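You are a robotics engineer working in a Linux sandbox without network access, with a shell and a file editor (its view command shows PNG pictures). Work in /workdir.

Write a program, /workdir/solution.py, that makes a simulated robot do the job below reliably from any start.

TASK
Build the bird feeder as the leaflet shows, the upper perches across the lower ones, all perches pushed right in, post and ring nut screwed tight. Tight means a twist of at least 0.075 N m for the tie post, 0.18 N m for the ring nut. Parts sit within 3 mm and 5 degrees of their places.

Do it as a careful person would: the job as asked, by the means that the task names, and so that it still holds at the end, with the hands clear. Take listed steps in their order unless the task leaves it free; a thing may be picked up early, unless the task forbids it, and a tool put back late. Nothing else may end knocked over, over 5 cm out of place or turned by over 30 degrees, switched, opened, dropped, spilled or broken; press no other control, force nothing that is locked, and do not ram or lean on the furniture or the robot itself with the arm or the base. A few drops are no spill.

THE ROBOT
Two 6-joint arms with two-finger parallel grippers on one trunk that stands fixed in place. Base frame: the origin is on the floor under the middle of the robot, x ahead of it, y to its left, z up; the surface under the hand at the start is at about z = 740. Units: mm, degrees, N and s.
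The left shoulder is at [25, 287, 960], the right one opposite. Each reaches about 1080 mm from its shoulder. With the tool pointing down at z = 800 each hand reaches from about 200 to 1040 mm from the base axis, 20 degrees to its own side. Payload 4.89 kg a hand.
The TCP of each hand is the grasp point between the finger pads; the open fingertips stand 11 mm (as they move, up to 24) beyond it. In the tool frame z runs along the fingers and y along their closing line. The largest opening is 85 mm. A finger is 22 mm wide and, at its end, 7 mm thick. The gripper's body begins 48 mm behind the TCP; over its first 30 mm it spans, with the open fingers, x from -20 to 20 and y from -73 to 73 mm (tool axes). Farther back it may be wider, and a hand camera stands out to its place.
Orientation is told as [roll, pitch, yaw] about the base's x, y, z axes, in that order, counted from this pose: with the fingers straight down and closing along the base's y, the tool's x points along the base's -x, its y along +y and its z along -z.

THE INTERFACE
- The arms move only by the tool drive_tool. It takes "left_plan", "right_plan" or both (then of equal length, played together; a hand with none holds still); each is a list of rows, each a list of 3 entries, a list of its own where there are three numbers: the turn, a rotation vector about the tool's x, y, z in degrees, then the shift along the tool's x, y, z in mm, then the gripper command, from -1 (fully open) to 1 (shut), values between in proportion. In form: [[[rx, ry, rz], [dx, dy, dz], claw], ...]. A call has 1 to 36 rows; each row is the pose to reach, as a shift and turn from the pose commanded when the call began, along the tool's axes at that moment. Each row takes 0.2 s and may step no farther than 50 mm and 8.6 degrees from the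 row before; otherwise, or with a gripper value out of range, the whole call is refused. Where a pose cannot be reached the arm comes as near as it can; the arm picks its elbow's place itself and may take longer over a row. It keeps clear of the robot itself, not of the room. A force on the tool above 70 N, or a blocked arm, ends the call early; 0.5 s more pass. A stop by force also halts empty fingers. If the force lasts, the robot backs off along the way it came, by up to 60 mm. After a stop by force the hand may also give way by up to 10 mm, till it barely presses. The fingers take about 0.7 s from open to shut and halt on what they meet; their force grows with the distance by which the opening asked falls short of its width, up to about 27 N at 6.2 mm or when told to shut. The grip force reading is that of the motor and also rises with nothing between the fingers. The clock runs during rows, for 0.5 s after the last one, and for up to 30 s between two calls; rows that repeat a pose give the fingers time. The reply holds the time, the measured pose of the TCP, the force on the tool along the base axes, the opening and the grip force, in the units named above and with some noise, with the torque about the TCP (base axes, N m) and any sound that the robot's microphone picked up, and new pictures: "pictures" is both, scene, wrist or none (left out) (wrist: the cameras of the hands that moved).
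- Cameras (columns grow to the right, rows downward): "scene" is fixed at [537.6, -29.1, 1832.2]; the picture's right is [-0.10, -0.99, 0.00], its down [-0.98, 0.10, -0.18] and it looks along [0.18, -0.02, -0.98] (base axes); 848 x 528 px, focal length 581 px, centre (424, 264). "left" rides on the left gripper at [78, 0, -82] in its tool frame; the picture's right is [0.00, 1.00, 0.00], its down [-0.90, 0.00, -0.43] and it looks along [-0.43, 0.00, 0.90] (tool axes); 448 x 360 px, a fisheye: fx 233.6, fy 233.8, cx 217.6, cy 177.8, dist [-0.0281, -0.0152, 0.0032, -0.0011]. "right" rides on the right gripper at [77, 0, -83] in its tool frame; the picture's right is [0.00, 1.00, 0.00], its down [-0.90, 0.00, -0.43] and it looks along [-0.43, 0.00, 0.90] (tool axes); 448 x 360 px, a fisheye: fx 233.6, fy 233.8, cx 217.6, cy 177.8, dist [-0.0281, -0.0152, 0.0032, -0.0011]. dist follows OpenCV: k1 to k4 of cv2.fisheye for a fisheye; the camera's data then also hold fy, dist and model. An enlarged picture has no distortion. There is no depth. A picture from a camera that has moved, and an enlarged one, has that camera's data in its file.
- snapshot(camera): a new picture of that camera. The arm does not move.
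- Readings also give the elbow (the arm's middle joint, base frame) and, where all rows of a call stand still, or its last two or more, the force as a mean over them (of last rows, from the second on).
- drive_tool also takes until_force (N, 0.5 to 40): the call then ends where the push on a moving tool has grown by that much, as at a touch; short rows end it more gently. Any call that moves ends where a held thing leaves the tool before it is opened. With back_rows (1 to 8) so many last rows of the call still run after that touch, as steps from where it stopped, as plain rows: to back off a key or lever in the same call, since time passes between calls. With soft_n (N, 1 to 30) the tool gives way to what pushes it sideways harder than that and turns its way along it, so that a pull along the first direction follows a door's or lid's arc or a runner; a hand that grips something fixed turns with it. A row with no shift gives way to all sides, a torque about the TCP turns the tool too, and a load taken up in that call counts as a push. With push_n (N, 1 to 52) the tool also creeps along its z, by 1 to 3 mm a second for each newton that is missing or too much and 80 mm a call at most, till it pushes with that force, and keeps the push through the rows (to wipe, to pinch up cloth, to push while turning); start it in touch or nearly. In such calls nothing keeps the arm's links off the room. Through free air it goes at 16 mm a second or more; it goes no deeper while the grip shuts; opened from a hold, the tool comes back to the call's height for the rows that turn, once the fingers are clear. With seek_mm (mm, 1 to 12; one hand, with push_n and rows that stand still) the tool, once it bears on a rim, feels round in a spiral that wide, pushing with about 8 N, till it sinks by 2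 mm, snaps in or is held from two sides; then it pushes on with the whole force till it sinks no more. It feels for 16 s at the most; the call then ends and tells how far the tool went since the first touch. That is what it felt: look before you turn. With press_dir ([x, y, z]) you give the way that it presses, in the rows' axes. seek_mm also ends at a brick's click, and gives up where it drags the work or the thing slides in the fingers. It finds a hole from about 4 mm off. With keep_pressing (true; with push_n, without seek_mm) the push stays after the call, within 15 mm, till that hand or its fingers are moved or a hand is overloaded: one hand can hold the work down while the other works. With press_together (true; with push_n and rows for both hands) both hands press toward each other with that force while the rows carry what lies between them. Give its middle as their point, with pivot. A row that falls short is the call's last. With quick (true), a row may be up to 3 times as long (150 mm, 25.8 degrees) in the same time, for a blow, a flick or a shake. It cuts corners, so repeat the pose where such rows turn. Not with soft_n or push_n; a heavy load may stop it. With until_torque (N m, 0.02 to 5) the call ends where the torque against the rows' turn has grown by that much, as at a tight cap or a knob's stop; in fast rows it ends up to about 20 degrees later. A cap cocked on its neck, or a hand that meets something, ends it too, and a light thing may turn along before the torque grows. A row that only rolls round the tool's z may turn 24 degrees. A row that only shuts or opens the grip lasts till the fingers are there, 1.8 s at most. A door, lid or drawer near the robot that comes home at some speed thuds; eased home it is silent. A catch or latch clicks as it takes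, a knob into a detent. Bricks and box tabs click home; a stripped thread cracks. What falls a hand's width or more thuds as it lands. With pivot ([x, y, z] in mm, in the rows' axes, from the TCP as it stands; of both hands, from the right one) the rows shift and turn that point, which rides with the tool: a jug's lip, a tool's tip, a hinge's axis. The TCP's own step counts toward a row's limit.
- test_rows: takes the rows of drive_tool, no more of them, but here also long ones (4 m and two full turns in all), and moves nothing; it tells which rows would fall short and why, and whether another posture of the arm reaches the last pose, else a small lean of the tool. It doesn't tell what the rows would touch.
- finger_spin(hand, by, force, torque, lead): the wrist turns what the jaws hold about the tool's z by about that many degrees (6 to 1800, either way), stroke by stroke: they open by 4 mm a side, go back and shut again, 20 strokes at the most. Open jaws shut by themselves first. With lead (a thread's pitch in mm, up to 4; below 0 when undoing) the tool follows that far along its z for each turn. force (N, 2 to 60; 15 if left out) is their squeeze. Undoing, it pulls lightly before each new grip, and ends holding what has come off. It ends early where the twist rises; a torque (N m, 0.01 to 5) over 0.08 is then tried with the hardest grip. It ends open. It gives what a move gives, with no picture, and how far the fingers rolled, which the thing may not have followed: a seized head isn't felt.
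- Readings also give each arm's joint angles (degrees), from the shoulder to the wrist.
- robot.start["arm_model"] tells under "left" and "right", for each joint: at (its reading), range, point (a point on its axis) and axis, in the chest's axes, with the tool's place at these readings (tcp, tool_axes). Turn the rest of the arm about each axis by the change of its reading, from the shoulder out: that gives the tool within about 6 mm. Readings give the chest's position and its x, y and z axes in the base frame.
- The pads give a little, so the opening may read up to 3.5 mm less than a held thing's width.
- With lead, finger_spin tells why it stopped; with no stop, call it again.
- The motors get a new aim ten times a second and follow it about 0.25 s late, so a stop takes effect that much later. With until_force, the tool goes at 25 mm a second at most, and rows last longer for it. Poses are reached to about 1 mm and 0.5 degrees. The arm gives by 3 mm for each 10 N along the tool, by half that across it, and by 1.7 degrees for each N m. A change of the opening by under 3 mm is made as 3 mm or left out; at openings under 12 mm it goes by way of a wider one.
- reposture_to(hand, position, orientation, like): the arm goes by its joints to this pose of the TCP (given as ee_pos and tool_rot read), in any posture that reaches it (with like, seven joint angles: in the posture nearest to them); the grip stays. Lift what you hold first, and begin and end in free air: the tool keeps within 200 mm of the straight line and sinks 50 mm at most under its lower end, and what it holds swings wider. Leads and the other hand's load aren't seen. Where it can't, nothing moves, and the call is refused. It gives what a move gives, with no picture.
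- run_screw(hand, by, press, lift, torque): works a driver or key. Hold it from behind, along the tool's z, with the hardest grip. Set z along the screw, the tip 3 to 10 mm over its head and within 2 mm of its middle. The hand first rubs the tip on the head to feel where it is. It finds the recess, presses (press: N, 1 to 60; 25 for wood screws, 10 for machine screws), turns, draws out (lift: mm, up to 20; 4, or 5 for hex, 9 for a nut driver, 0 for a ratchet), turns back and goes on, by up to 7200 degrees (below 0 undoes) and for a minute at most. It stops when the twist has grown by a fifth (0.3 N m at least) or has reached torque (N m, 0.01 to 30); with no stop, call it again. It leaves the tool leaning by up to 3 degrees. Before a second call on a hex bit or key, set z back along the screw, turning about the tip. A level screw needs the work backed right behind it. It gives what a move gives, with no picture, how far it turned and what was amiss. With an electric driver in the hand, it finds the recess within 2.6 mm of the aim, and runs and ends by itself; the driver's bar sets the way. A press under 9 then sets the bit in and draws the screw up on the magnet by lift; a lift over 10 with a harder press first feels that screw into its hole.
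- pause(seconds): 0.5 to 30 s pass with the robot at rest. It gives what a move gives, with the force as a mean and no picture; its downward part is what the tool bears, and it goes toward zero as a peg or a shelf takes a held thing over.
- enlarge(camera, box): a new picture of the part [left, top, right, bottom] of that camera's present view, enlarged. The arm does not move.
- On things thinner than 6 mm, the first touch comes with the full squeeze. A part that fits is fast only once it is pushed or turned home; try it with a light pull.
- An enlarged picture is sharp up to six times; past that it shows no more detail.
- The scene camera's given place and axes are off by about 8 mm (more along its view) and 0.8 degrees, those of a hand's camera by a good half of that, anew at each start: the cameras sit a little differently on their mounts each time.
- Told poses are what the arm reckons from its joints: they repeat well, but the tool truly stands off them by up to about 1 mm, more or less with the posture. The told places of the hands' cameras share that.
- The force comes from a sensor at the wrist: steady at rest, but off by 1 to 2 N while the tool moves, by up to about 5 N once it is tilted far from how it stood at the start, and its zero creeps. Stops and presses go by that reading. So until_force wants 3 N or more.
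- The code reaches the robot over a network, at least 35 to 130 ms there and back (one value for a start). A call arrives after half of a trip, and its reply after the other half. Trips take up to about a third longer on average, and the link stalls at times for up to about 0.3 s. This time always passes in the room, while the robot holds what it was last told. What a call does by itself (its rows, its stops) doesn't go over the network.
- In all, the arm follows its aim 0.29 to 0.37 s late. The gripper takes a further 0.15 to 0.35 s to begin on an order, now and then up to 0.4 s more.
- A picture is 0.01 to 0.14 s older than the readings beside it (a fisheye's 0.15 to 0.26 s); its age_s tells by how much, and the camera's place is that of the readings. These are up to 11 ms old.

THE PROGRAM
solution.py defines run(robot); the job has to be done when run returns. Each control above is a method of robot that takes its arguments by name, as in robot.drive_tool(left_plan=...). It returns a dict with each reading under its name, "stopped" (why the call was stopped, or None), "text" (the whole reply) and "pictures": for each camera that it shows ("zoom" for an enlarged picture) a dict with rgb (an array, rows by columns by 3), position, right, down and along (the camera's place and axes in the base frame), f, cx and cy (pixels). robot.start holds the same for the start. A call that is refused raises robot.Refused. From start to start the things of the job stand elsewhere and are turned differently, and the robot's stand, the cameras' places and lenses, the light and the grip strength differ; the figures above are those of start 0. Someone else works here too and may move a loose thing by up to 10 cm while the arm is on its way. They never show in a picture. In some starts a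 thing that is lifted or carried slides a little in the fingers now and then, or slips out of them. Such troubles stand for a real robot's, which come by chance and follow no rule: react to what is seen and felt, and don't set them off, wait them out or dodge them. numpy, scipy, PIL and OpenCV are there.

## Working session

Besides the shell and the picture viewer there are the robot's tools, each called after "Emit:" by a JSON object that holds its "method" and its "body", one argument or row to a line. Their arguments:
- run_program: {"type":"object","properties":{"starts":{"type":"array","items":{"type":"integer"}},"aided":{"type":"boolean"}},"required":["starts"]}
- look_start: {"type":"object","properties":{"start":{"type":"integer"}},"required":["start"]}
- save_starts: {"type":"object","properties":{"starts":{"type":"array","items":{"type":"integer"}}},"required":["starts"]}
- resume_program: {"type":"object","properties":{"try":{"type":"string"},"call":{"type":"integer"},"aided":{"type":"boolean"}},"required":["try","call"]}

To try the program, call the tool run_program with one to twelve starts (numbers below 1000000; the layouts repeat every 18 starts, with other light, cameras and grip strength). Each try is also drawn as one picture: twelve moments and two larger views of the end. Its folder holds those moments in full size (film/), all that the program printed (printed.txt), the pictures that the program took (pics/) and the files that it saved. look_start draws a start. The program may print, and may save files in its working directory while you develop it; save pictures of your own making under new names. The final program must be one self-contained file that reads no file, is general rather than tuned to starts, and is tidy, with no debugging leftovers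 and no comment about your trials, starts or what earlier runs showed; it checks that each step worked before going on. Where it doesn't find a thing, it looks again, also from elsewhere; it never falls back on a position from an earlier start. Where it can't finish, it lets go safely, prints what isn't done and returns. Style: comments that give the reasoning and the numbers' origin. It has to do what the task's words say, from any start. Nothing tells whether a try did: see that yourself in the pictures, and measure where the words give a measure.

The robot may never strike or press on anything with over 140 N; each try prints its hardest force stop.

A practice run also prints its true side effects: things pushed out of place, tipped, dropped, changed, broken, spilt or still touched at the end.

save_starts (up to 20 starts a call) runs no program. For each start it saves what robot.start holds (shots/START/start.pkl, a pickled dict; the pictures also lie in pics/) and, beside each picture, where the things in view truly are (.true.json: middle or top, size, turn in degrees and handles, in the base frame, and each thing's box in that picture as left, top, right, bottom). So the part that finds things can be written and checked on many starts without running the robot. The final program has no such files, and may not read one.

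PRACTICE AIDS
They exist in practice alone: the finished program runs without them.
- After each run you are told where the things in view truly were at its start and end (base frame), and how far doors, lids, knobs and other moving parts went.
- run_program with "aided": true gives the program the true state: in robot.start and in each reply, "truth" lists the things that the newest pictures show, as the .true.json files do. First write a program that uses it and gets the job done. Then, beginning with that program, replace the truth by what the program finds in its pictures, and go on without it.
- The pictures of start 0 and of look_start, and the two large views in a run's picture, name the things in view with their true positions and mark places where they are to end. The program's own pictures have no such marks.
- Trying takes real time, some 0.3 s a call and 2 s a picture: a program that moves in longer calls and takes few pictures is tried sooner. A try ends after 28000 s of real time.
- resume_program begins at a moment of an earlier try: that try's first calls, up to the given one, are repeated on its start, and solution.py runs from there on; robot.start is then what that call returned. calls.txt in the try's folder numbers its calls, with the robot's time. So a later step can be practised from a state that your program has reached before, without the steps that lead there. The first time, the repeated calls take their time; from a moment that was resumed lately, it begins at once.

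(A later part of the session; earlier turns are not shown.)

```bash
cd /workdir; cat src/c_vision.py
```

```text
# -------------------------------------------------------------------- vision
# A part is located by laying the lines of its shape onto the edges in a picture.

TABLE, TRAY, RACK_TOP = 740, 749, 756  # heights of what the parts lie on
SINK = 950  # a little above the rim of the sink beside the table
LIKELY, SURE = .3, .47  # fits of the right part score from 0.4 to 0.8, those on mere clutter up to about 0.3
TELLING = "green", "yellow"  # colours that nothing but the kit's parts has


def sample(image, xy):
    return cv2.remap(image, np.ascontiguousarray(xy, np.float32), None, cv2.INTER_LINEAR)


class Picture:
    """A picture without distortion, with its camera's pose (x right, y down, z along the view). Pure black is unseen.

    earlier: the same view at an earlier time, if only the edges that have come since are to count.
    """

    def __init__(self, rgb, camera, f, centre, earlier=None):
        self.rgb, self.camera, self.f, self.centre, self.earlier = rgb, camera, f, np.asarray(centre, float), earlier
        self.eye = camera[:3, 3]
        self.size = np.array(rgb.shape[1::-1])
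        self.cells = {}

    @staticmethod
    def told(data):
        axes = Rotation.from_matrix(np.c_[data["right"], data["down"], data["along"]]).as_matrix()
        return Picture(np.maximum(data["rgb"], 1), pose(axes, data["position"]), data["f"], [data["cx"] - .5, data["cy"] - .5])

    @staticmethod
    def stitched(tiles):
        """Pictures from one place, as one that looks straight down on the table at 2.2 pixels per mm, about their own."""
        def rays(picture):
            return np.c_[picture.f * np.eye(3, 2), np.r_[picture.centre, 1]] @ picture.camera[:3, :3].T

        eye = tiles[0].eye
        whole = Picture(np.zeros((1400, 2400, 3)), pose(np.c_[-Y, -X, -Z], eye), 2.2 * (eye[2] - TABLE), [1200, 1200])
        total = np.zeros((1400, 2400, 4), np.float32)
        for tile in tiles:
            # The tiles fade into each other, or their seams would pass for edges.
            weight = np.outer(*(np.bartlett(n) ** 4 for n in tile.size[::-1]))[..., None]
            layers = (np.dstack([tile.rgb, np.ones(weight.shape)]) * weight).astype(np.float32)
            total += cv2.warpPerspective(layers, rays(whole) @ np.linalg.inv(rays(tile)), tuple(whole.size))
        whole.rgb = (total[..., :3] / (total[..., 3:] + 1e-30)).round().astype(np.uint8)
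        return whole

    def less(self, shape, T):
        """The picture with what a shape hides marked as unseen."""
        return Picture(self.rgb * ~self.silhouette(shape, T, 1)[..., None], self.camera, self.f, self.centre)

    def beyond(self, x):
        """The picture with all that lies before a line across the table marked as unseen."""
        a, b, c = np.cross(Y, [x, 0, TABLE] - self.eye) @ self.camera[:3, :3]
        u, v = (np.arange(n) - middle for n, middle in zip(self.size, self.centre))
        return Picture(self.rgb * (a * u + b * v[:, None] + c * self.f < 0)[..., None], self.camera, self.f, self.centre, self.earlier)

    def since(self, earlier):
        """Of two stitched pictures from about one place, this one with the other as its past. They differ by a shift."""
        slide = np.c_[np.eye(2), self.project(earlier.at_height(earlier.centre, TABLE)) - earlier.centre]
        view = self.camera, self.f, self.centre
        return Picture(self.rgb, *view, Picture(cv2.warpAffine(earlier.rgb, slide, tuple(self.size)), *view))

    @cached_property
    def seen(self):
        return cv2.erode(self.rgb[..., 1], np.ones((7, 7))) > 0

    def seen_from(self, camera):
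        return Picture(self.rgb, camera, self.f, self.centre, self.earlier)

    def project(self, points):
        p = apply(inv(self.camera), points)
        return p[..., :2] / np.maximum(p[..., 2:], 1) * self.f + self.centre

    def scale(self, point):
        """Pixels per mm at a point."""
        return self.f / max(apply(inv(self.camera), point)[2], 1)

    def at_height(self, xy, z):
        ray = np.r_[(np.asarray(xy) - self.centre) / self.f, 1] @ self.camera[:3, :3].T
        return self.eye + ray * (z - self.eye[2]) / ray[2]

    def around(self, point, radius):
        """The cut-out that shows what is within radius of a point."""
        middle, half = np.clip(self.project(point), 0, self.size), radius * self.scale(point) + 8
        (left, top), (right, bottom) = np.clip([middle - half, middle + half], 0, self.size).astype(int)
        earlier = self.earlier and self.earlier.around(point, radius)
        return Picture(self.rgb[top:bottom, left:right], self.camera, self.f, self.centre - [left, top], earlier)

    def shrunk(self, times):
        times = max(1, round(times))
        rgb = cv2.resize(self.rgb, None, fx=1 / times, fy=1 / times, interpolation=cv2.INTER_AREA)
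        return Picture(rgb, self.camera, self.f / times, (self.centre + .5) / times - .5, self.earlier and self.earlier.shrunk(times))

    @cached_property
    def coarse(self):
        """The picture at about a pixel per mm of the table."""
        return self.shrunk(self.scale(self.at_height(self.size / 2, TRAY)))

    @cached_property
    def steepness(self):
        """For each pixel, the sine of the angle at which it looks down."""
        rays = np.dstack(np.meshgrid(*(np.arange(n) - c for n, c in zip(self.size, self.centre)), self.f))
        return -unit(rays) @ self.camera[2, :3]

    def silhouette(self, shape, T, margin=0):
        mask = np.zeros(self.rgb.shape[:2], np.uint8)
        width = round(2 * margin * self.scale(T[:3, 3]))
        for corners in shape.solids:
            hull = cv2.convexHull(self.project(apply(T, corners)).round().astype(np.int32))
            cv2.fillConvexPoly(mask, hull, 1)
            if width:
                cv2.polylines(mask, [hull], True, 1, width)
        return mask > 0

    def without(self, known):
        """The picture with the edges of known things, given as (shape, pose), wiped out."""
        copy, free = self.seen_from(self.camera), np.ones(self.rgb.shape[:2], bool)
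        for shape, T in known:
            if self.earlier or not shape.clear:
                free &= ~self.silhouette(shape, T, 1)
        gx, gy, grain = self.slopes
        copy.slopes = gx * free[..., None], gy * free[..., None], grain
        return copy

    @cached_property
    def slopes(self):
        """Colour gradients, and their usual size. The root makes the grain equal in light and shade."""
        tone = cv2.GaussianBlur(np.sqrt(self.rgb.astype(np.float32) + 10), (0, 0), .9)
        gx, gy = (cv2.Sobel(tone, cv2.CV_32F, *d, scale=1 / 8) * self.seen[..., None] for d in ((1, 0), (0, 1)))
        grain = float(np.median(np.sqrt((gx ** 2 + gy ** 2).sum(2))[self.seen | ~self.seen.any()])) + .005
        if self.earlier:
            # An edge that was there before is taken out, even if other light has made it twice as strong.
            ox, oy, _ = self.earlier.slopes
            share = np.clip((gx * ox + gy * oy).sum(2) / ((ox * ox + oy * oy).sum(2) + grain ** 2), 0, 2)[..., None]
            gx, gy = gx - share * ox, gy - share * oy
        return gx, gy, grain

    @cached_property
    def colours(self):
        """Masks by colour. Hues are log ratios to green, set so that the table's wood reads alike in any light."""
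        tone = np.log(cv2.blur(self.rgb, (3, 3)).astype(np.float32) + 4)
        light = tone[..., 1]
        red, blue = tone[..., 0] - light, tone[..., 2] - light
        wood = (red > 0) & (blue > -.75) & (blue < -.12)
        if wood.mean() > .1:
            # Under a warm light the walls and the floor pass as well; the wood is the yellower half.
            wood &= blue < blue[wood].mean()
            red, blue = red - np.median(red[wood]) + .17, blue - np.median(blue[wood]) - .37
        around = cv2.resize(cv2.medianBlur(cv2.resize(self.rgb[..., 1], (128, 128)), 15), tuple(self.size))
        green, yellow = (red < -.15) & (blue < -.1), (red > -.05) & (blue < -.8)
        masks = {"green": green, "yellow": yellow, "wood": (red > 0) & (blue < -.19) & ~yellow,
                 "black": (light < np.log(around + 4.0) - .4) & ~green & ~yellow,
                 "white": (blue > -.19) & (light > np.median(light) - .2) & ~green, "any": ~green & ~yellow,
                 "grey": blue > -.09, "tan": (red > 0) & (blue < -.09) & ~yellow}
        return {name: mask & self.seen for name, mask in masks.items()}

    def coloured(self, kind, T, known):
        """The shares that have a part's colour: of its silhouette, and of a rim round that, less what is known."""
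        inner, outer = (self.silhouette(kind.shape, T, margin) for margin in (0, 8))
        for other, at in known:
            outer &= ~self.silhouette(other, at, 2)
        return [self.colours[kind.colour][area].sum() / (area.sum() + 1) for area in (inner, outer & ~inner)]

    def lines(self, shape, T, blockers=(), every=1):
        """The shape's line points that show: place, pixel, direction across the line, pixels per mm of shift."""
        points, directions = shape.outline(apply(inv(T), self.eye), every)
        points = apply(T, points)
        xy = self.project(points)
        normals = np.cross(directions @ T[:3, :3].T, unit(points - self.eye))
        keep = (xy > 3).all(1) & (xy < self.size - 4).all(1) & (norm(normals, axis=1) > .25)
        keep[keep] = self.seen[tuple(xy[keep].astype(int).T[::-1])]
        for other, at in blockers:
            keep[keep] = ~other.hides(apply(inv(at), points[keep]), apply(inv(at), self.eye))
        points, normals = points[keep], normals[keep]
        across = normals @ self.camera[:3, :2]
        length = norm(across, axis=1, keepdims=True)
        lever = normals / length * self.f / ((points - self.eye) @ self.camera[:3, 2:3])
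        return points, xy[keep], across / length, lever

    def edges_near(self, xy, across, reach):
        """Offset, strength (0 to 1) and rise in brightness (-1 to 1) of the best edge within reach pixels of each line point."""
        steps = np.arange(-reach - 1, reach + 2)
        track = xy[:, None] + steps[:, None] * across[:, None]
        along = (across[:, ::-1] * [1, -1])[:, None]
        gx, gy = (sum(sample(g, track + k * along) for k in (-2, 0, 2)) / 3 for g in self.slopes[:2])
        nx, ny = across.T[:, :, None, None]
        slope = gx * nx + gy * ny
        power = norm(slope, axis=2)
        clean = np.maximum(power - norm(gx * ny - gy * nx, axis=2) - self.slopes[2], 0)[:, 1:-1]
        before, here, after = power[:, :-2], power[:, 1:-1], power[:, 2:]
        peak = (here >= before) & (here > after)
        offset = steps[1:-1] + peak * .5 * (before - after) / np.minimum(before - 2 * here + after, -1e-6)
        strength = peak * clean / (clean + 3 * self.slopes[2])
        best = np.arange(len(xy)), np.argmax(strength * np.exp(-(offset / reach) ** 2), axis=1)
        return offset[best], strength[best], strength[best] * unit(slope[:, 1:-1][best]).sum(1) / np.sqrt(3)

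    def edge_cells(self, cell):
        """Edge strength in eight directions, pooled over cells; less its local mean, so clutter does not count."""
        if cell not in self.cells:
            gx, gy, grain = self.slopes
            xx, xy, yy = ((a * b).sum(2) for a, b in ((gx, gx), (gx, gy), (gy, gy)))
            maps = []
            for a in np.arange(8) * np.pi / 8:
                c, s = float(np.cos(a)), float(np.sin(a))
                power = np.maximum(c * c * xx + 2 * c * s * xy + s * s * yy, 0)
                clean = np.maximum(np.sqrt(power) - 1.5 * np.sqrt(np.maximum(xx + yy - power, 0)) - grain, 0)
                clean = cv2.dilate(cv2.blur(clean / (clean + 3 * grain), (3, 3)), np.ones((cell | 1, cell | 1)))
                pooled = cv2.blur(clean, (cell, cell))[cell // 2::cell, cell // 2::cell]
                maps.append(pooled - .7 * cv2.blur(pooled, (9, 9)))
            self.cells[cell] = np.array(maps)
        return self.cells[cell]

    def votes(self, shape, poses, cell, n, blockers=()):
        """For each pose, how well its lines meet edges when it is slid by up to n cells each way."""
        padded = np.pad(self.edge_cells(cell), ((0, 0), (n, n), (n, n)))
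        windows = np.lib.stride_tricks.sliding_window_view(padded, (2 * n + 1, 2 * n + 1), (1, 2))
        for T in poses:
            _, xy, across, _ = self.lines(shape, T, blockers, every=len(shape.points) // 450 + 1)
            direction = np.round(np.arctan2(across[:, 1], across[:, 0]) / np.pi * 8).astype(int) % 8
            u, v = np.minimum((xy + .5) // cell, np.array(windows.shape[2:0:-1]) - 1).astype(int).T
            yield windows[direction, v, u].sum(0) / (len(xy) + 10)

    def search(self, shape, poses, radius, spread, step, blockers=()):
        """Slides each pose over the picture in steps, by up to radius; (vote, pose) at its best place, best first.

        spread (3x3) weighs the shifts in space that would give the same shift in the picture.
        """
        middle = apply(poses[0], shape.middle)
        cell = max(2, round(step * self.scale(middle)))
        n = int(radius * self.scale(middle) / cell) + 1
        J = (self.project(middle + np.eye(3)) - self.project(middle)).T
        to_space = spread @ J.T @ np.linalg.inv(J @ spread @ J.T)
        found = []
        for T, votes in zip(poses, self.votes(shape, poses, cell, n, blockers)):
            dv, du = np.unravel_index(votes.argmax(), votes.shape)
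            found.append((float(votes.max()), shift(to_space @ (np.array([du, dv]) - n) * cell) @ T))
        return sorted(found, key=lambda f: -f[0])

    def likeness(self, shape, poses, height, within):
        """For each pixel, the best vote for one of the poses (with their middle at that height) lying there."""
        cell, n = 2 if shape.radius < 30 else 3, 22  # the perspective is taken to be the same over a tile of n cells each way
        rows, columns = self.edge_cells(cell).shape[1:]
        tiles = list(itertools.product(range(n, rows + n, 2 * n + 1), range(n, columns + n, 2 * n + 1)))
        spots = [self.at_height(np.array([u, v]) * cell, height) for v, u in tiles]
        trials = [(tile, shift(spot * [1, 1, 0]) @ T) for tile, spot in zip(tiles, spots) if within(spot, 70) for T in poses]
        best = np.zeros((rows + 2 * n + 1, columns + 2 * n + 1), np.float32)
        for ((v, u), _), votes in zip(trials, self.votes(shape, [T for _, T in trials], cell, n)):
            tile = best[v - n:v + n + 1, u - n:u + n + 1]
            np.maximum(tile, votes, out=tile)
        return cv2.resize(best, None, fx=cell, fy=cell)[:self.size[1], :self.size[0]]


class Fit:
    """A shape's pose in a picture, refined from start by least squares on its edges.

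    What is known beforehand: the pose is near expected, within sigma (three shifts, three turns) about frame.
    score is the share of the shape's lines that lie on a clear edge; holds tells if that bears the expectation out.
    """

    def __init__(self, picture, shape, start, expected, frame, sigma, blockers=(), reaches=(8, 6, 4, 3, 2, 2)):
        self.pose, self.score, self.merit, self.count, self.holds = start, 0.0, -1.0, 0, False
        # A blurred camera moves edges up to a pixel to their dark side, which would pass for nearness: a seventh unknown.
        prior = np.diag(1 / np.square(np.r_[sigma, .6]))
        for reach in reaches:
            points, xy, across, lever = picture.lines(shape, self.pose, blockers)
            if len(xy) < 20:
                return
            offset, strength, rise = picture.edges_near(xy, across, reach)
            off = np.r_[six(inv(frame) @ self.pose @ inv(expected) @ frame), 0]
            here = frame @ shift(off[:3])
            lever = lever @ frame[:3, :3]
            J = np.c_[lever, np.radians(np.cross(apply(inv(here), points), lever)), rise]
            step = np.zeros(7)
            for _ in range(4):
                # Neighbouring points share their errors, so each counts for less than its half pixel of scatter.
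                w = .4 * strength / (1 + ((offset - J @ step) / (.3 * reach)) ** 2) ** 2
                step = np.linalg.solve(J.T @ (J * w[:, None]) + prior, J.T @ (w * offset) - prior @ off)
            self.pose = about(here, motion(step[:6])) @ self.pose
        self.count = len(xy)
        self.score = float(np.sum(strength * np.exp(-(offset - J @ step) ** 2)) / (len(xy) + 10))
        self.merit = self.score - .004 * float(off @ prior @ off)
        self.holds = self.score > LIKELY - .04  # near a known pose less evidence is needed


def locate(picture, shape, expected, frame, sigma, blockers=(), tries=24, keep=4):
    """The best Fit near an expected pose. It starts from many poses, as parallel edges can trap a single start."""
    sigma = np.asarray(sigma, float)
    draws = np.random.default_rng(0).uniform(-1.6, 1.6, (tries, 6)) * sigma
    draws[0] = 0
    spread = frame[:3, :3] @ np.diag(sigma[:3] ** 2) @ frame[:3, :3].T
    poses = [about(frame, motion(d)) @ expected for d in draws]
    found = picture.search(shape, poses, 3.5 * sigma[:3].max(), spread, min(shape.radius / 22, 2), blockers)
    starts = [expected] + [T for _, T in found[:keep]]
    return max((Fit(picture, shape, T, expected, frame, sigma, blockers) for T in starts), key=lambda fit: fit.merit)


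def resting_poses(kind, up, floor):
    """The kind lying on a level floor with the given direction up, middle over the origin, in 6 degree steps of turn."""
    lying = turn(unit(np.cross(up, Z) if abs(up[2]) < 1 else X) * angle(up, Z)) @ shift(-kind.shape.middle)
    lying = shift(Z * (floor - apply(lying, kind.shape.corners)[:, 2].min())) @ lying
    repeats = sum(np.allclose(S[:3, :3] @ up, up) for S in kind.alike)
    return [turn(Z * a) @ lying for a in np.arange(0, 360 / repeats, 6 if repeats < ROUND else 360)]


def grounded(kind, T, eye):
    """One view tells little of a part's distance, so it is slid along the line of sight to a height where it can lie."""
    lowest, sight = apply(T, kind.shape.corners)[:, 2].min(), unit(apply(T, kind.shape.middle) - eye)
    floor = TRAY if kind is FOOT else np.clip(lowest, TABLE, RACK_TOP + 10)
    return shift(sight * (floor - lowest) / min(sight[2], -.3)) @ T


def overlap(a, at_a, b, at_b):
    """Do two shapes claim the same space, or one stand within the other?"""
    apart = norm(apply(at_a, a.middle) - apply(at_b, b.middle))
    if apart > a.radius + b.radius:
        return False
    if a is b and apart < .9 * np.ptp(a.corners, axis=0).min():
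        return True
    for shape, other, T in ((a, b, inv(at_b) @ at_a), (b, a, inv(at_a) @ at_b)):
        if np.mean(other.distance(apply(T, shape.points[::7])) < -.5) > .04:
            return True
    return False


def near_alike(kind, A, B, mm, degrees):
    """Are two poses of a part the same, within limits, if its symmetry is allowed for?"""
    if norm(apply(A, kind.shape.middle) - apply(B, kind.shape.middle)) > mm:
        return False
    if len(kind.alike) == ROUND:
        axis = six(kind.alike[1])[3:]
        return angle(A[:3, :3] @ axis, B[:3, :3] @ axis) < degrees
    return any(np.trace((inv(A) @ B @ S)[:3, :3]) > 1 + 2 * np.cos(np.radians(degrees)) for S in kind.alike)


def recognise(picture, kind, ups, spot, known):
    """The best Fit of a part that lies near a spot with one of the given directions up, or None.

    known: (shape, pose) of what is accounted for. Their edges are no evidence for another part.
    """
    shape = kind.shape
    near = picture.around(spot, 2.1 * shape.radius + 10)
    if near.size.min() < 24:
        return None
    known = [(other, T) for other, T in known if norm(apply(T, other.middle) - spot) < other.radius + 2 * shape.radius + 150]
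    near = near.shrunk(near.scale(spot) * shape.radius / 110).without(known)
    blockers = [(other, T) for other, T in known if other.radius > 40 and not other.clear]
    floor = (RACK_TOP if kind is PERCH else TRAY) - 3
    # A part that lies across a tray's rim leans, the more the smaller it is.
    lean, fits = min(22, 600 / shape.radius), []
    for leans in ([Z * 0], [rot(Z * a) @ X * lean for a in range(0, 360, 60)]):
        trials = []
        for up in ups:
            poses = [shift(spot * [1, 1, 0]) @ T for T in resting_poses(kind, up, floor)[::1 + len(leans) // 6]]
            poses = [about(shift(apply(T, shape.middle)), turn(way)) @ T for T in poses for way in leans]
            found, taken = near.search(shape, poses, shape.radius, np.diag([1, 1, 1e-4]), shape.radius / 25), []
            for vote, T in found[:10]:
                if vote > .75 * found[0][0] and not any(near_alike(kind, T, other, 8, 14) for _, other in taken):
                    taken.append((vote, T))
            trials += taken[:3]
        trials.sort(key=lambda trial: -trial[0])
        for vote, T in trials[:10]:
            if vote < .6 * trials[0][0]:
                break
            for _ in range(2):
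                fit = locate(near, shape, T, shift(apply(T, shape.middle)), [3, 3, 5, .4 * lean, .4 * lean, 3], blockers, 30, 2)
                T = fit.pose = grounded(kind, fit.pose, near.eye)
                if fit.score < .2:
                    break
            # What lies on the perches' rack may seem to be sunk in it.
            if fit.count and not any(overlap(shape, T, other, at) for other, at in known if other is not CRADLE.shape):
                lines = len(shape.outline(apply(inv(T), near.eye))[0])
                filled, spilt = picture.coarse.coloured(kind, T, known)
                # A plain side of a part fits many things, and so does one that is mostly hidden; they count for less.
                plain, shown = min(lines / (.5 * len(shape.points)), 1) ** .6, min(fit.count / (.6 * lines), 1)
                # Only the yellow and green parts have shades that are too dark to tell their colour.
                fit.merit = fit.score * plain * shown - max(0, (.25 if kind.colour in TELLING else .8) - filled)
                # The dark green parts' inner edges hardly show, but their colour is theirs alone.
                fit.merit += .3 * (filled - spilt - .4) * (kind.colour == "green")
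                fits.append(fit)
        if not .25 < max((fit.merit for fit in fits), default=0) < SURE or shape.radius > 90:
            break
    return max(fits, key=lambda fit: fit.merit, default=None)


def find(pictures, kind, wanted, known, within, upset=False):
    """Fits of up to wanted parts of a kind that lie loose in any of the pictures, best first.

    within(point, margin) tells whether a part may lie at a point. upset: one may have fallen or been knocked over.
    """
    shape, fits, smaller = kind.shape, [], [picture.coarse for picture in pictures]
    width = int(min(shape.radius, 60) * smaller[0].scale(smaller[0].at_height(smaller[0].size / 2, TRAY))) | 1
    telling = kind.colour in TELLING
    # Edges alone are weak evidence, unless they are new, so a part without a telling colour is first sought as it usually lies.
    stages = [(kind.ups[:1], LIKELY), (kind.ups[1:] * upset, LIKELY if pictures[0].earlier else SURE)]
    for ups, least in [(kind.ups, LIKELY)] if telling else stages:
        if len(fits) >= wanted or not ups:
            break
        poses = [T for up in ups for T in resting_poses(kind, up, TRAY)]
        height, looks = apply(poses[0], shape.middle)[2], 0
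        lures = [coarse.colours[kind.colour].astype(np.float32) if telling else
                 coarse.without(known).likeness(shape, poses[::1 + len(poses) // 20], height, within) for coarse in smaller]
        # A flat view shows a part's flanks, which lures more than its top does, but it is the worse view.
        for lure, coarse in zip(lures, smaller):
            lure *= coarse.steepness
            for other, T in known:
                lure[coarse.silhouette(other, T, 3 * telling)] = 0
        for _ in range(400):
            heats = np.array([cv2.blur(lure, (width, width)) if telling else lure for lure in lures])
            k, row, column = np.unravel_index(heats.argmax(), heats.shape)
            sure = [(shape, fit.pose) for fit in fits if fit.merit > SURE]
            if len(sure) >= wanted or heats.max() < .04 or looks >= 12 + 4 * wanted:
                break
            spot = smaller[k].at_height([column, row], height)
            looks += within(spot, 20)
            fit = within(spot, 20) and recognise(pictures[k], kind, ups, spot, known + sure)
            if fit and fit.merit > least and within(apply(fit.pose, shape.middle), 10):
                rivals = [other for other in fits if overlap(shape, fit.pose, shape, other.pose)]
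                if all(other.merit < fit.merit for other in rivals):
                    fits = [other for other in fits if other not in rivals] + [fit]
                if fit.merit > SURE and fit in fits:
                    # What was found may be a neighbour of what drew the look, so the spot stays open.
                    for lure, coarse in zip(lures, smaller):
                        lure[coarse.silhouette(shape, fit.pose, 3)] = 0
                    continue
            cv2.circle(lures[k], (int(column), int(row)), int(.7 * width), 0, -1)
    return sorted(fits, key=lambda fit: -fit.merit)[:wanted]


def depth_in(mask):
    """For each cell of the table's grid, how many mm it lies inside a mask."""
    return 4 * cv2.distanceTransform(mask.astype(np.uint8), cv2.DIST_L2, 5)


class Table:
    """The table top, from a left and a right picture of it: its front edge, its ends, and where it is bare.

    The left end is at a wall, the right one at a sink. leaflet is the pose of the card that stands on it.
    """

    def __init__(self, pictures):
        self.xs, self.ys = np.arange(480, 1240, 4.0), np.arange(-800, 800, 4.0)
        self.grid = block(self.xs, self.ys, (0,)).reshape(len(self.xs), -1, 3)

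        def where(colour):
            left, right = (sample(picture.coarse.colours[colour].astype(np.uint8), picture.coarse.project(self.grid + Z * TABLE))
                           for picture in pictures)
            # Seams and knots are no obstacles, hence the median.
            return cv2.medianBlur(np.where(self.grid[..., 1] > 0, left, right), 5) > 0

        wood, tan, grey = where("wood"), where("tan"), where("grey")  # tan takes in the wood's glossy stripes
        # Under a part there is whichever shows nearest to it, wood or tray.
        self.bare = cv2.medianBlur((depth_in(~tan) < depth_in(~grey)).astype(np.uint8), 7) > 0
        # The trays leave a rim of bare wood along the front edge, and the floor before it has none.
        self.front = self.xs[np.argmax(tan[:, np.abs(self.ys) < 400].mean(1) > .6)]
        along = self.ys[wood[(self.xs > self.front) & (self.xs < self.front + 400)].mean(0) > .4]
        if np.ptp(np.r_[along, 0]) < 800 or self.front > 800:
            raise Trouble("the table is not to be made out")
        self.end, self.wall = along.min(), along.max()
        self.leaflet = self._card((where("white") & (self.ys > self.end) & (self.ys < self.wall)).astype(np.float32) - wood)

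    def _card(self, whiteness):
        """Its lower edge is where a band as wide as the card is white, with wood before it and at its ends."""
        band = np.full((13, 113), -.6, np.float32)
        band[:5], band[5:, 4:-4] = -1, 1
        best = (-np.inf,)
        for yaw in range(-25, 26):  # it faces the robot
            turning = cv2.getRotationMatrix2D((200, 130), -yaw, 1)
            scores = cv2.filter2D(cv2.warpAffine(whiteness, turning, whiteness.shape[::-1]), -1, band, anchor=(56, 5))
            row, column = np.unravel_index(scores.argmax(), scores.shape)
            best = max(best, (scores.max(), yaw, *cv2.invertAffineTransform(turning) @ [column, row - .5, 1]))
        _, yaw, column, row = best
        return pose(rot(Z * yaw), [self.xs[0] + 4 * row, self.ys[0] + 4 * column, TABLE])

    def off_ends(self, points):
        """How far points are from the wall and the sink. Both end about level with the table's front edge."""
        x, y, z = np.moveaxis(points, -1, 0)
        return np.maximum(np.minimum(self.wall - y, np.maximum(y - self.end, z - SINK)), self.front - 40 - x)

    def holds(self, point, margin):
        """May a part lie at this point? Not right at the ends, whose lines would pass for a perch or a post."""
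        x, y = point[:2]
        return bool(min(x - self.front, self.front + 560 - x, y - self.end - 50, self.wall - 50 - y) > -margin)
```

```bash
cd /workdir; cat src/f_bench.py
```

```text
# ----------------------------------------------------------------- the bench
# What lies where, and how that is found out.

def level(T):
    """A pose with its lean taken out."""
    return pose(rot(Z * np.degrees(np.arctan2(T[1, 0], T[0, 0]))), T[:3, 3])


def on_table(T):
    return shift(Z * (TABLE - T[2, 3])) @ level(T)


def parking(arm):
    """Before the table, out of the other arm's way."""
    return pose(DOWN, [350, 400 * arm.side, 980])


def farness(tools, target, mm=100):
    """A cost for poses: 1 for so many mm, and 1 for 60 degrees, from a target."""
    cosine = (np.einsum("...ij,ij", tools[..., :3, :3], target[:3, :3]) - 1) / 2
    return norm(tools[..., :3, 3] - target[:3, 3], axis=-1) / mm + np.degrees(np.arccos(np.clip(cosine, -1, 1))) / 60


class Bench:
    def __init__(self, robot):
        self.robot = robot
        self.left, self.right = self.arms = Arm(robot, LEFT), Arm(robot, RIGHT)
        self.things, self.dish, self.table = [], None, None
        self.place = None  # where on the table the feeder is built
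        self.lookout = self.past = None  # from where the table was seen before the work began, and the pictures of that
        self.surveys = 0
        self.steadying = None  # the arm that holds the feeder
        self.lost = {}  # for a kind, where one of its parts was before it went missing
        self.mistaken = []  # (kind, place) of what was taken for a part, and did not bear that out
        self.shunned = []  # tool poses at which taking hold went wrong
        self.laid = []  # poses in which the present step's part has been laid down

    def other(self, arm):
        return self.right if arm is self.left else self.left

    def nearer_arm(self, point):
        return self.left if point[1] > 0 else self.right

    def built(self, kind=None):
        """The feeder's parts, lowest first."""
        things = [thing for thing in self.things if thing.home is not None and kind in (None, thing.kind)]
        return sorted(things, key=lambda thing: thing.home[2, 3])

    def loose(self, kind):
        held = [arm.load for arm in self.arms]
        return [thing for thing in self.things if thing.kind is kind and thing.home is None and thing not in held]

    def is_on_feeder(self, thing):
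        return np.abs(apply(inv(self.dish.pose), thing.middle)[:2]).max() < 64

    def cradles(self, things=None):
        """The stretches of rack under the perches."""
        return [Thing(CRADLE, level(perch.pose)) for perch in self.loose(PERCH)
                if abs(perch.lowest - RACK_TOP) < 4.5 and perch in (things or self.things)]

    def holders(self, thing):
        """The holder that a thing stands in, as a list."""
        return [holder for holder in self.loose(HOLDER) if thing.kind is POST and near_alike(POST, holder.pose, thing.pose, 15, 15)]

    def sign_of(self, thing):
        """What a loose thing is measured by."""
        return Thing(FOOT, thing.pose) if self.holders(thing) else thing

    def relocate(self, thing, at):
        for moved in self.holders(thing) + [thing]:
            moved.pose = at

    def lose(self, thing):
        self.lost[thing.kind] = thing.middle
        self.things = [other for other in self.things if other not in [thing] + self.holders(thing)]

    def reject(self, thing):
        self.mistaken.append((thing.kind, thing.middle))
        self.lose(thing)

    def misled(self, kind, point):
        return sum(other is kind and norm((place - point)[:2]) < 15 for other, place in self.mistaken)

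    def set_feeder(self, dish_pose):
        for thing in self.built():
            thing.pose = dish_pose @ thing.home

    def room(self, arm, without=(), more=()):
        """The obstacles for an arm. Unless it holds the feeder, the other arm is parked before this one moves."""
        other = self.other(arm)
        clouds = [thing.cloud for thing in self.things + self.cradles() if thing is not arm.load and thing not in without]
        clouds.append(arm_cloud(other.side, other.tool if other is self.steadying else parking(other), other.gap))
        return Room(clouds + list(more), self.table)

    def travel(self, arm, target):
        other = self.other(arm)
        if other is not self.steadying and not other.is_at(parking(other), 15):
            clouds = [arm_cloud(arm.side, arm.tool, arm.gap)]
            other.follow(route(other, parking(other), self.room(other, more=clouds)))
        if not arm.is_at(target, 2):
            arm.follow(route(arm, target, self.room(arm)))

    # -- looking over the table

    def overviews(self, x, y):
        """A picture from each hand, held high over its half of the table with its camera at x and y, or -y.

        It begins 75 mm behind the camera. The scene camera is not used: it may look so flatly that parts hide each other.
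        """
        pictures, R = [], rot(-Y * 8) @ DOWN  # leaning out, so that the fingers do not hide the far parts
        for arm in self.arms:
            eye = np.array([min(x, 755), arm.side * y, 1220])  # the arms reach no farther at this height
            tool = pose(R, eye - R @ arm.camera[:3, 3])
            if self.table:
                self.travel(arm, tool)
            else:
                arm.move(tool, 40)  # from where the hands start this is upward, above all that stands on the table
            pictures.append(arm.overview())
        return pictures

    def take_stock(self, pictures, kinds):
        self.table = Table(pictures)
        self.things = [self.dish, Thing(LEAFLET, self.table.leaflet)]
        self.seek(pictures, kinds)

    def first_look(self):
        """Finds the dish and the tall things, learns how the hands' cameras really sit, and then finds the rest."""
        self.surveys += 1
        aside = 150 + 90 * (self.surveys % 2)  # a second attempt looks from elsewhere
        pictures = self.overviews(self.table.front + 45 if self.table else 590, aside)
        fits = find(pictures, DISH, 1, [], Table(pictures).holds)
        if not fits:
            raise Trouble("the dish is not to be seen")
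        self.dish = Thing(DISH, on_table(fits[0].pose))
        self.dish.home = np.eye(4)
        self.take_stock(pictures, [POST])
        left, right = (self.calibrate(arm) for arm in self.arms)
        apart = six(inv(left) @ right)
        if norm(apart) > 4:
            raise Trouble("the two hands' cameras disagree about the dish")
        self.dish.pose = on_table(left @ motion(apart / 2))
        self.lookout = self.table.front + 45, aside
        pictures = self.overviews(*self.lookout)
        self.take_stock(pictures, KINDS)
        self.past, self.surveys = [Picture(picture.rgb, picture.camera, picture.f, picture.centre) for picture in pictures], 1
        if any(len(self.loose(kind)) < kind.count for kind in KINDS):
            self.survey()

    def seek(self, pictures, kinds, patience=2):
        """Looks for those parts of the given kinds that are not accounted for; not where patience others proved false."""
        def within(kind, point, margin):
            return self.table.holds(point, margin) and self.misled(kind, point) < patience

        # The table's edge and the floor's tiles would pass for parts.
        pictures = [picture.beyond(self.table.front + 4) for picture in pictures]
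        for kind in kinds:
            for sought in (FOOT, POST) if kind is POST else (kind,):
                wanted = kind.count - sum(thing.kind is kind for thing in self.things)
                # A small part may have fallen into the dish, and differs from it in colour.
                known = [(thing.kind.shape, thing.pose) for thing in self.things + self.cradles()
                         if thing is not self.dish or kind.colour in ("green", "any")]
                for fit in find(pictures, sought, wanted, known, partial(within, kind), kind in self.lost) if wanted else ():
                    self.things += [Thing(kind, fit.pose)] + [Thing(HOLDER, fit.pose)] * (sought is FOOT)

    def survey(self):
        """Looks over the table again: keeps what is where it was, and seeks the rest.

        Every other time it looks from where the first look did, so that what has come to lie somewhere since stands out.
        """
        moved = [(0, 0), (85, -90), (0, 0), (85, 0), (0, 0), (15, -90)][self.surveys % 6]
        self.surveys += 1
        pictures = self.overviews(*np.add(self.lookout, moved))
        members = [(thing.kind.shape, thing.home) for thing in self.built() if not thing.kind.shape.clear]
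        feeder, at = Kind("feeder", 1, "green", Shape(members=members), turns(Z, 1), [Z], []), self.dish.pose
        fits = [locate(picture, feeder.shape, at, shift(at[:3, 3]), [5, 5, 2, .2, .2, 8], tries=24, keep=3) for picture in pictures]
        if not any(fit.holds for fit in fits):
            fits += find(pictures, feeder, 1, [], self.table.holds)
        fit = max(fits, key=lambda fit: fit.score)
        if fit.score < .2:
            raise Trouble("the feeder is not to be seen")
        self.set_feeder(on_table(fit.pose))
        for thing in [thing for kind in KINDS for thing in self.loose(kind) if not self.is_on_feeder(thing)]:
            seen = self.sign_of(thing)
            for picture in sorted(pictures, key=lambda picture: norm(picture.eye - seen.middle)):
                near = picture.around(seen.middle, seen.kind.shape.radius + 25)
                fit = self.refit(near, seen, [3, 3, 3, 2, 2, 2])
                if fit.score > LIKELY + .06 and self.misled(thing.kind, thing.middle) < 2:
                    # What was measured from nearby is known better than from here, unless it has been moved since.
                    if not (thing.measured and near_alike(thing.kind, thing.pose, fit.pose, 4, 8)):
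                        self.relocate(thing, fit.pose)
                        thing.measured = False
                elif fit.count > .5 * len(near.lines(seen.kind.shape, seen.pose)[0]):
                    self.lose(thing)
                else:
                    continue  # something else hides it from this side
                break
        if not any(moved):
            self.seek([picture.since(earlier) for picture, earlier in zip(pictures, self.past)], KINDS)
        self.seek(pictures, KINDS)

    def views_of(self, arm, point, distance):
        """The free and reachable tool poses that have a point in the middle of the hand camera's picture."""
        room, views = self.room(arm), []
        for yaw, tilt, roll in itertools.product(range(-100, 101, 25), (-15, 0, 20, 45), (-20, 0, 20)):
            R = rot(Z * yaw) @ rot(X * roll) @ rot(-Y * tilt) @ DOWN
            tool = pose(R, point - R @ apply(arm.camera, Z * distance))
            q = joints_for(arm.side, tool)
            if not np.isnan(q[0]) and min(room.hand_slack(tool, hand_boxes(0, WIDEST), 40), room.arm_slack(forward(arm.side, q)[1], 40)) > 39:
                views.append(tool)
        return np.array(views).reshape(-1, 4, 4)

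    def hidden(self, thing, sight):
        """The share of a thing that the feeder's other parts hide from an eye that stands off it by sight."""
        points, eye = thing.cloud[::len(thing.kind.shape.skin) // 60 + 1], thing.middle + sight
        return np.any([other.kind.shape.hides(apply(inv(other.pose), points), apply(inv(other.pose), eye))
                       for other in self.built() if other is not thing and not other.kind.shape.clear], axis=0).mean()

    def scout(self, kind):
        """Seeks a part with the hands' cameras, from where one went missing outward."""
        table, last = self.table, self.lost.setdefault(kind, self.dish.middle)
        spots = block(table.front + np.array([80, 220, 360]), np.arange(table.end + 70, table.wall, 140), (TRAY,))
        for spot in sorted(spots, key=lambda spot: norm((spot - last)[:2])):
            arm = self.nearer_arm(spot)
            views = self.views_of(arm, spot, 290)
            if len(views):
                self.travel(arm, views[(farness(views, arm.tool) - 8 * (views @ arm.camera)[:, 2, 2] ** 2).argmin()])
                self.seek([arm.picture(spot, 125).less(*arm.hand)], [kind], 3)
                if self.loose(kind):
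                    return
        self.mistaken.clear()  # what was given up may have been the part after all
        raise Trouble(f"a {kind.name} is not to be found")

    # -- looking closely

    def calibrate(self, arm):
        """Views the dish from five sides. The mount is right if all views agree; returns the dish's pose."""
        views = self.views_of(arm, self.dish.middle, 270)
        if len(views) < 5:
            raise Trouble(f"the {arm.name} arm cannot view the dish")
        views = views[views[:, 2, 2] < -.8] if (views[:, 2, 2] < -.8).sum() > 12 else views
        chosen = [views[farness(views, pose(DOWN, self.dish.middle)).argmin()]]
        while len(chosen) < 5:
            chosen.append(views[np.min([farness(views, tool) for tool in chosen], axis=0).argmax()])
        seen, dish = [], self.dish.pose
        for tool in sorted(chosen, key=lambda tool: joints_for(arm.side, tool)[5]):
            self.travel(arm, tool)
            doubt = 8 if seen else 14
            picture = arm.picture(dish[:3, 3], 100 + 2 * doubt)
            fit = locate(picture, DISH.shape, dish, shift(dish[:3, 3]), [doubt, doubt, 9, .7, .7, 1.5], [arm.hand], 60, 10)
            if fit.score < LIKELY:
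                raise Trouble("the dish is not where it was")
            dish = fit.pose
            seen.append((arm.tool, dish))
        flat = on_table(dish)

        def errors(x):
            # Told poses are good to about half a mm and 0.15 degrees, the mounts to 6 mm and 0.6 degrees.
            apart = [six(inv(flat @ motion(x[6:])) @ about(tool, motion(x[:6])) @ T) / [.5, .5, .5, .15, .15, .15] for tool, T in seen]
            return np.r_[np.ravel(apart), x[:6] / [6, 6, 6, .6, .6, .6], x[8:11] / [.5, .1, .1]]

        solved = least_squares(errors, np.zeros(12))
        if np.abs(solved.fun).max() > 6:
            raise Trouble(f"the {arm.name} camera's views of the dish disagree")
        arm.mount = motion(solved.x[:6]) @ arm.mount
        return flat @ motion(solved.x[6:])

    def refit(self, picture, thing, sigma, frame=None, hands=(), expected=None):
        """The Fit of a thing near its known (or another) pose, leaving out what other things and the hands hide."""
        shape, sight = thing.kind.shape, unit(thing.middle - picture.eye)
        expected = thing.pose if expected is None else expected
        blockers = [arm.hand for arm in self.arms if arm in hands or arm is self.steadying]
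        for other in self.things:
            aside = norm(np.cross(other.middle - thing.middle, sight))
            if other is not thing and not other.kind.shape.clear and aside < other.kind.shape.radius + shape.radius:
                if thing.kind is not FOOT or other.kind not in (POST, HOLDER):
                    blockers.append((other.kind.shape, other.pose))
        frame = shift(apply(expected, shape.middle)) if frame is None else frame
        roll = 0
        if thing.kind is NUT:
            # Gripping or spinning leaves its ring at any angle. That is allowed for in the fit, but not passed on.
            roll = six(inv(expected) @ locate(picture, shape, expected, expected, [2, 2, 2, 2, 2, 55], blockers).pose)[5]
        fit = locate(picture, shape, expected @ turn(Z * roll), frame, sigma, blockers, tries=16, keep=3)
        fit.pose = fit.pose @ turn(Z * -roll)
        return fit

    def settle(self, picture, thing, fit, hands):
        """One view tells little of a part's distance. If the part lies flat, the height of its floor tells the rest."""
        shape, middle = thing.kind.shape, apply(fit.pose, thing.kind.shape.middle)
        up = max((fit.pose[:3, :3] @ up for up in thing.kind.ups), key=lambda up: up[2])
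        flat = about(shift(middle), turn(unit(np.cross(up, Z)) * angle(up, Z))) @ fit.pose
        lowest, sight, fits = apply(flat, shape.corners)[:, 2].min(), unit(middle - picture.eye), []
        for floor in {FOOT: [TRAY], PERCH: [RACK_TOP, TRAY, TABLE]}.get(thing.kind, [TRAY, TABLE]):
            if angle(up, Z) < max(5, 200 / shape.radius) and abs(floor - lowest) < 7:
                expected = shift(sight * (floor - lowest) / min(sight[2], -.3)) @ flat
                fits.append(self.refit(picture, thing, [2, 2, .3, .3, .3, 2], None, hands, expected))
        # A perch has few lines, and fits well at any distance.
        least = fit.score * (.7 if thing.kind is PERCH else .87)
        return max([other for other in fits if other.score > least], key=lambda other: other.score, default=fit)

    def look_at_part(self, arm, thing):
        """Measures a loose part and its neighbours from nearby."""
        seen = self.sign_of(thing)
        kind, radius = seen.kind, seen.kind.shape.radius
        picture = arm.picture(seen.middle, radius + 15)
        fit = self.refit(picture, seen, [4, 4, 4, 4, 4, 4], hands=[arm])
        if kind in (PORT, NUT) or len(kind.ups) > 1 and fit.score < SURE:
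            # From above, a small part's ways of lying are easily mixed up.
            known = [(other.kind.shape, other.pose) for other in self.things if other is not thing]
            rival = recognise(picture, kind, kind.ups, thing.middle, known + [arm.hand])
            if rival and rival.merit > fit.score - .05 and not near_alike(kind, rival.pose, fit.pose, 3, 6):
                fit = max(fit, self.refit(picture, thing, [2] * 6, None, [arm], rival.pose), key=lambda fit: fit.score)
        if not fit.holds:
            self.reject(thing)
            raise Trouble(f"a {thing.kind.name} is not where it was")
        self.relocate(thing, self.settle(picture, seen, fit, [arm]).pose)
        thing.measured = True
        neighbours = [other for k in (ROOF, COLLAR, PORT, NUT, WASHER, TUBE) for other in self.loose(k) if other is not thing
                      and norm(other.middle - thing.middle) < min(radius, 45) + other.kind.shape.radius + 25]
        if neighbours and seen is thing:
            picture = arm.picture(thing.middle, 120)
            for other in neighbours:
                fit = self.refit(picture, other, [3, 3, 3, 2, 2, 2], hands=[arm])
                if fit.score > LIKELY and fit.count > 150 and not (other.measured and near_alike(other.kind, other.pose, fit.pose, 3, 6)):
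                    other.pose = fit.pose

    def inspect(self, thing):
        """Goes to measure a loose part, from as steeply above it as there is room for."""
        arm = self.nearer_arm(thing.middle)
        views = self.views_of(arm, self.sign_of(thing).middle, 200)
        thing.measured = True  # if there is no view of it, it is known as well as it will be
        if len(views):
            self.travel(arm, views[(farness(views, arm.tool) - 8 * (views @ arm.camera)[:, 2, 2] ** 2).argmin()])
            self.look_at_part(arm, thing)

    def look_at_feeder(self, arm, member, doubt, spot=None, radius=None):
        """Measures one of the feeder's parts (or just a spot of it) and moves the rest along; returns the Fit."""
        spot = member.middle if spot is None else spot
        picture = arm.picture(spot, (radius or member.kind.shape.radius) + 2 * doubt)
        fit = self.refit(picture, member, [doubt, doubt, 1.5, .4, .4, .7 * doubt], shift(spot), [arm])
        if fit.holds:
            self.set_feeder(fit.pose @ inv(member.home))
        return fit

    def find_feeder(self, arm):
        """Measures where the feeder stands by its dish, or by its roof where that hides most of the dish."""
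        roofs = [roof for roof in self.built(ROOF) if roof.done]
        covered = roofs and self.hidden(self.dish, (arm.tool @ arm.camera)[:3, 3] - self.dish.middle) > .7
        fit = self.look_at_feeder(arm, roofs[0] if covered else self.dish, 3)
        # From some poses a hand hides it, and then the picture says nothing against it.
        if fit.count > 120 and not fit.holds:
            raise Trouble("the feeder is not where it was")

    def look_at_load(self, arm):
        """Measures how the held part sits. The pads fix it along their closing line, and against all turns but one."""
        thing, pads = arm.load, arm.tool @ shift(Z * 12)
        # Of the post only the foot matters, and that is far from the pads.
        picture = arm.picture(*((thing.pose[:3, 3], 45) if thing.kind is POST else (thing.middle, thing.kind.shape.radius + 8)))
        fit = self.refit(picture, thing, [.6, .5, .6, .5, 1, .5], pads, [arm], arm.tool @ arm.taken)
        slid = self.refit(picture, thing, [1, .7, 1, 1, 3, 1] if thing.kind is POST else [5, .7, 5, 2, 8, 2], pads, [arm])
        if slid.holds and slid.score > fit.score + .04:
            fit, arm.taken = slid, inv(arm.tool) @ slid.pose
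        # If it cannot be made out, it is taken to sit as it did; the moves that follow go by touch.
        if fit.holds:
            thing.pose, arm.hold = fit.pose, inv(arm.tool) @ fit.pose
```

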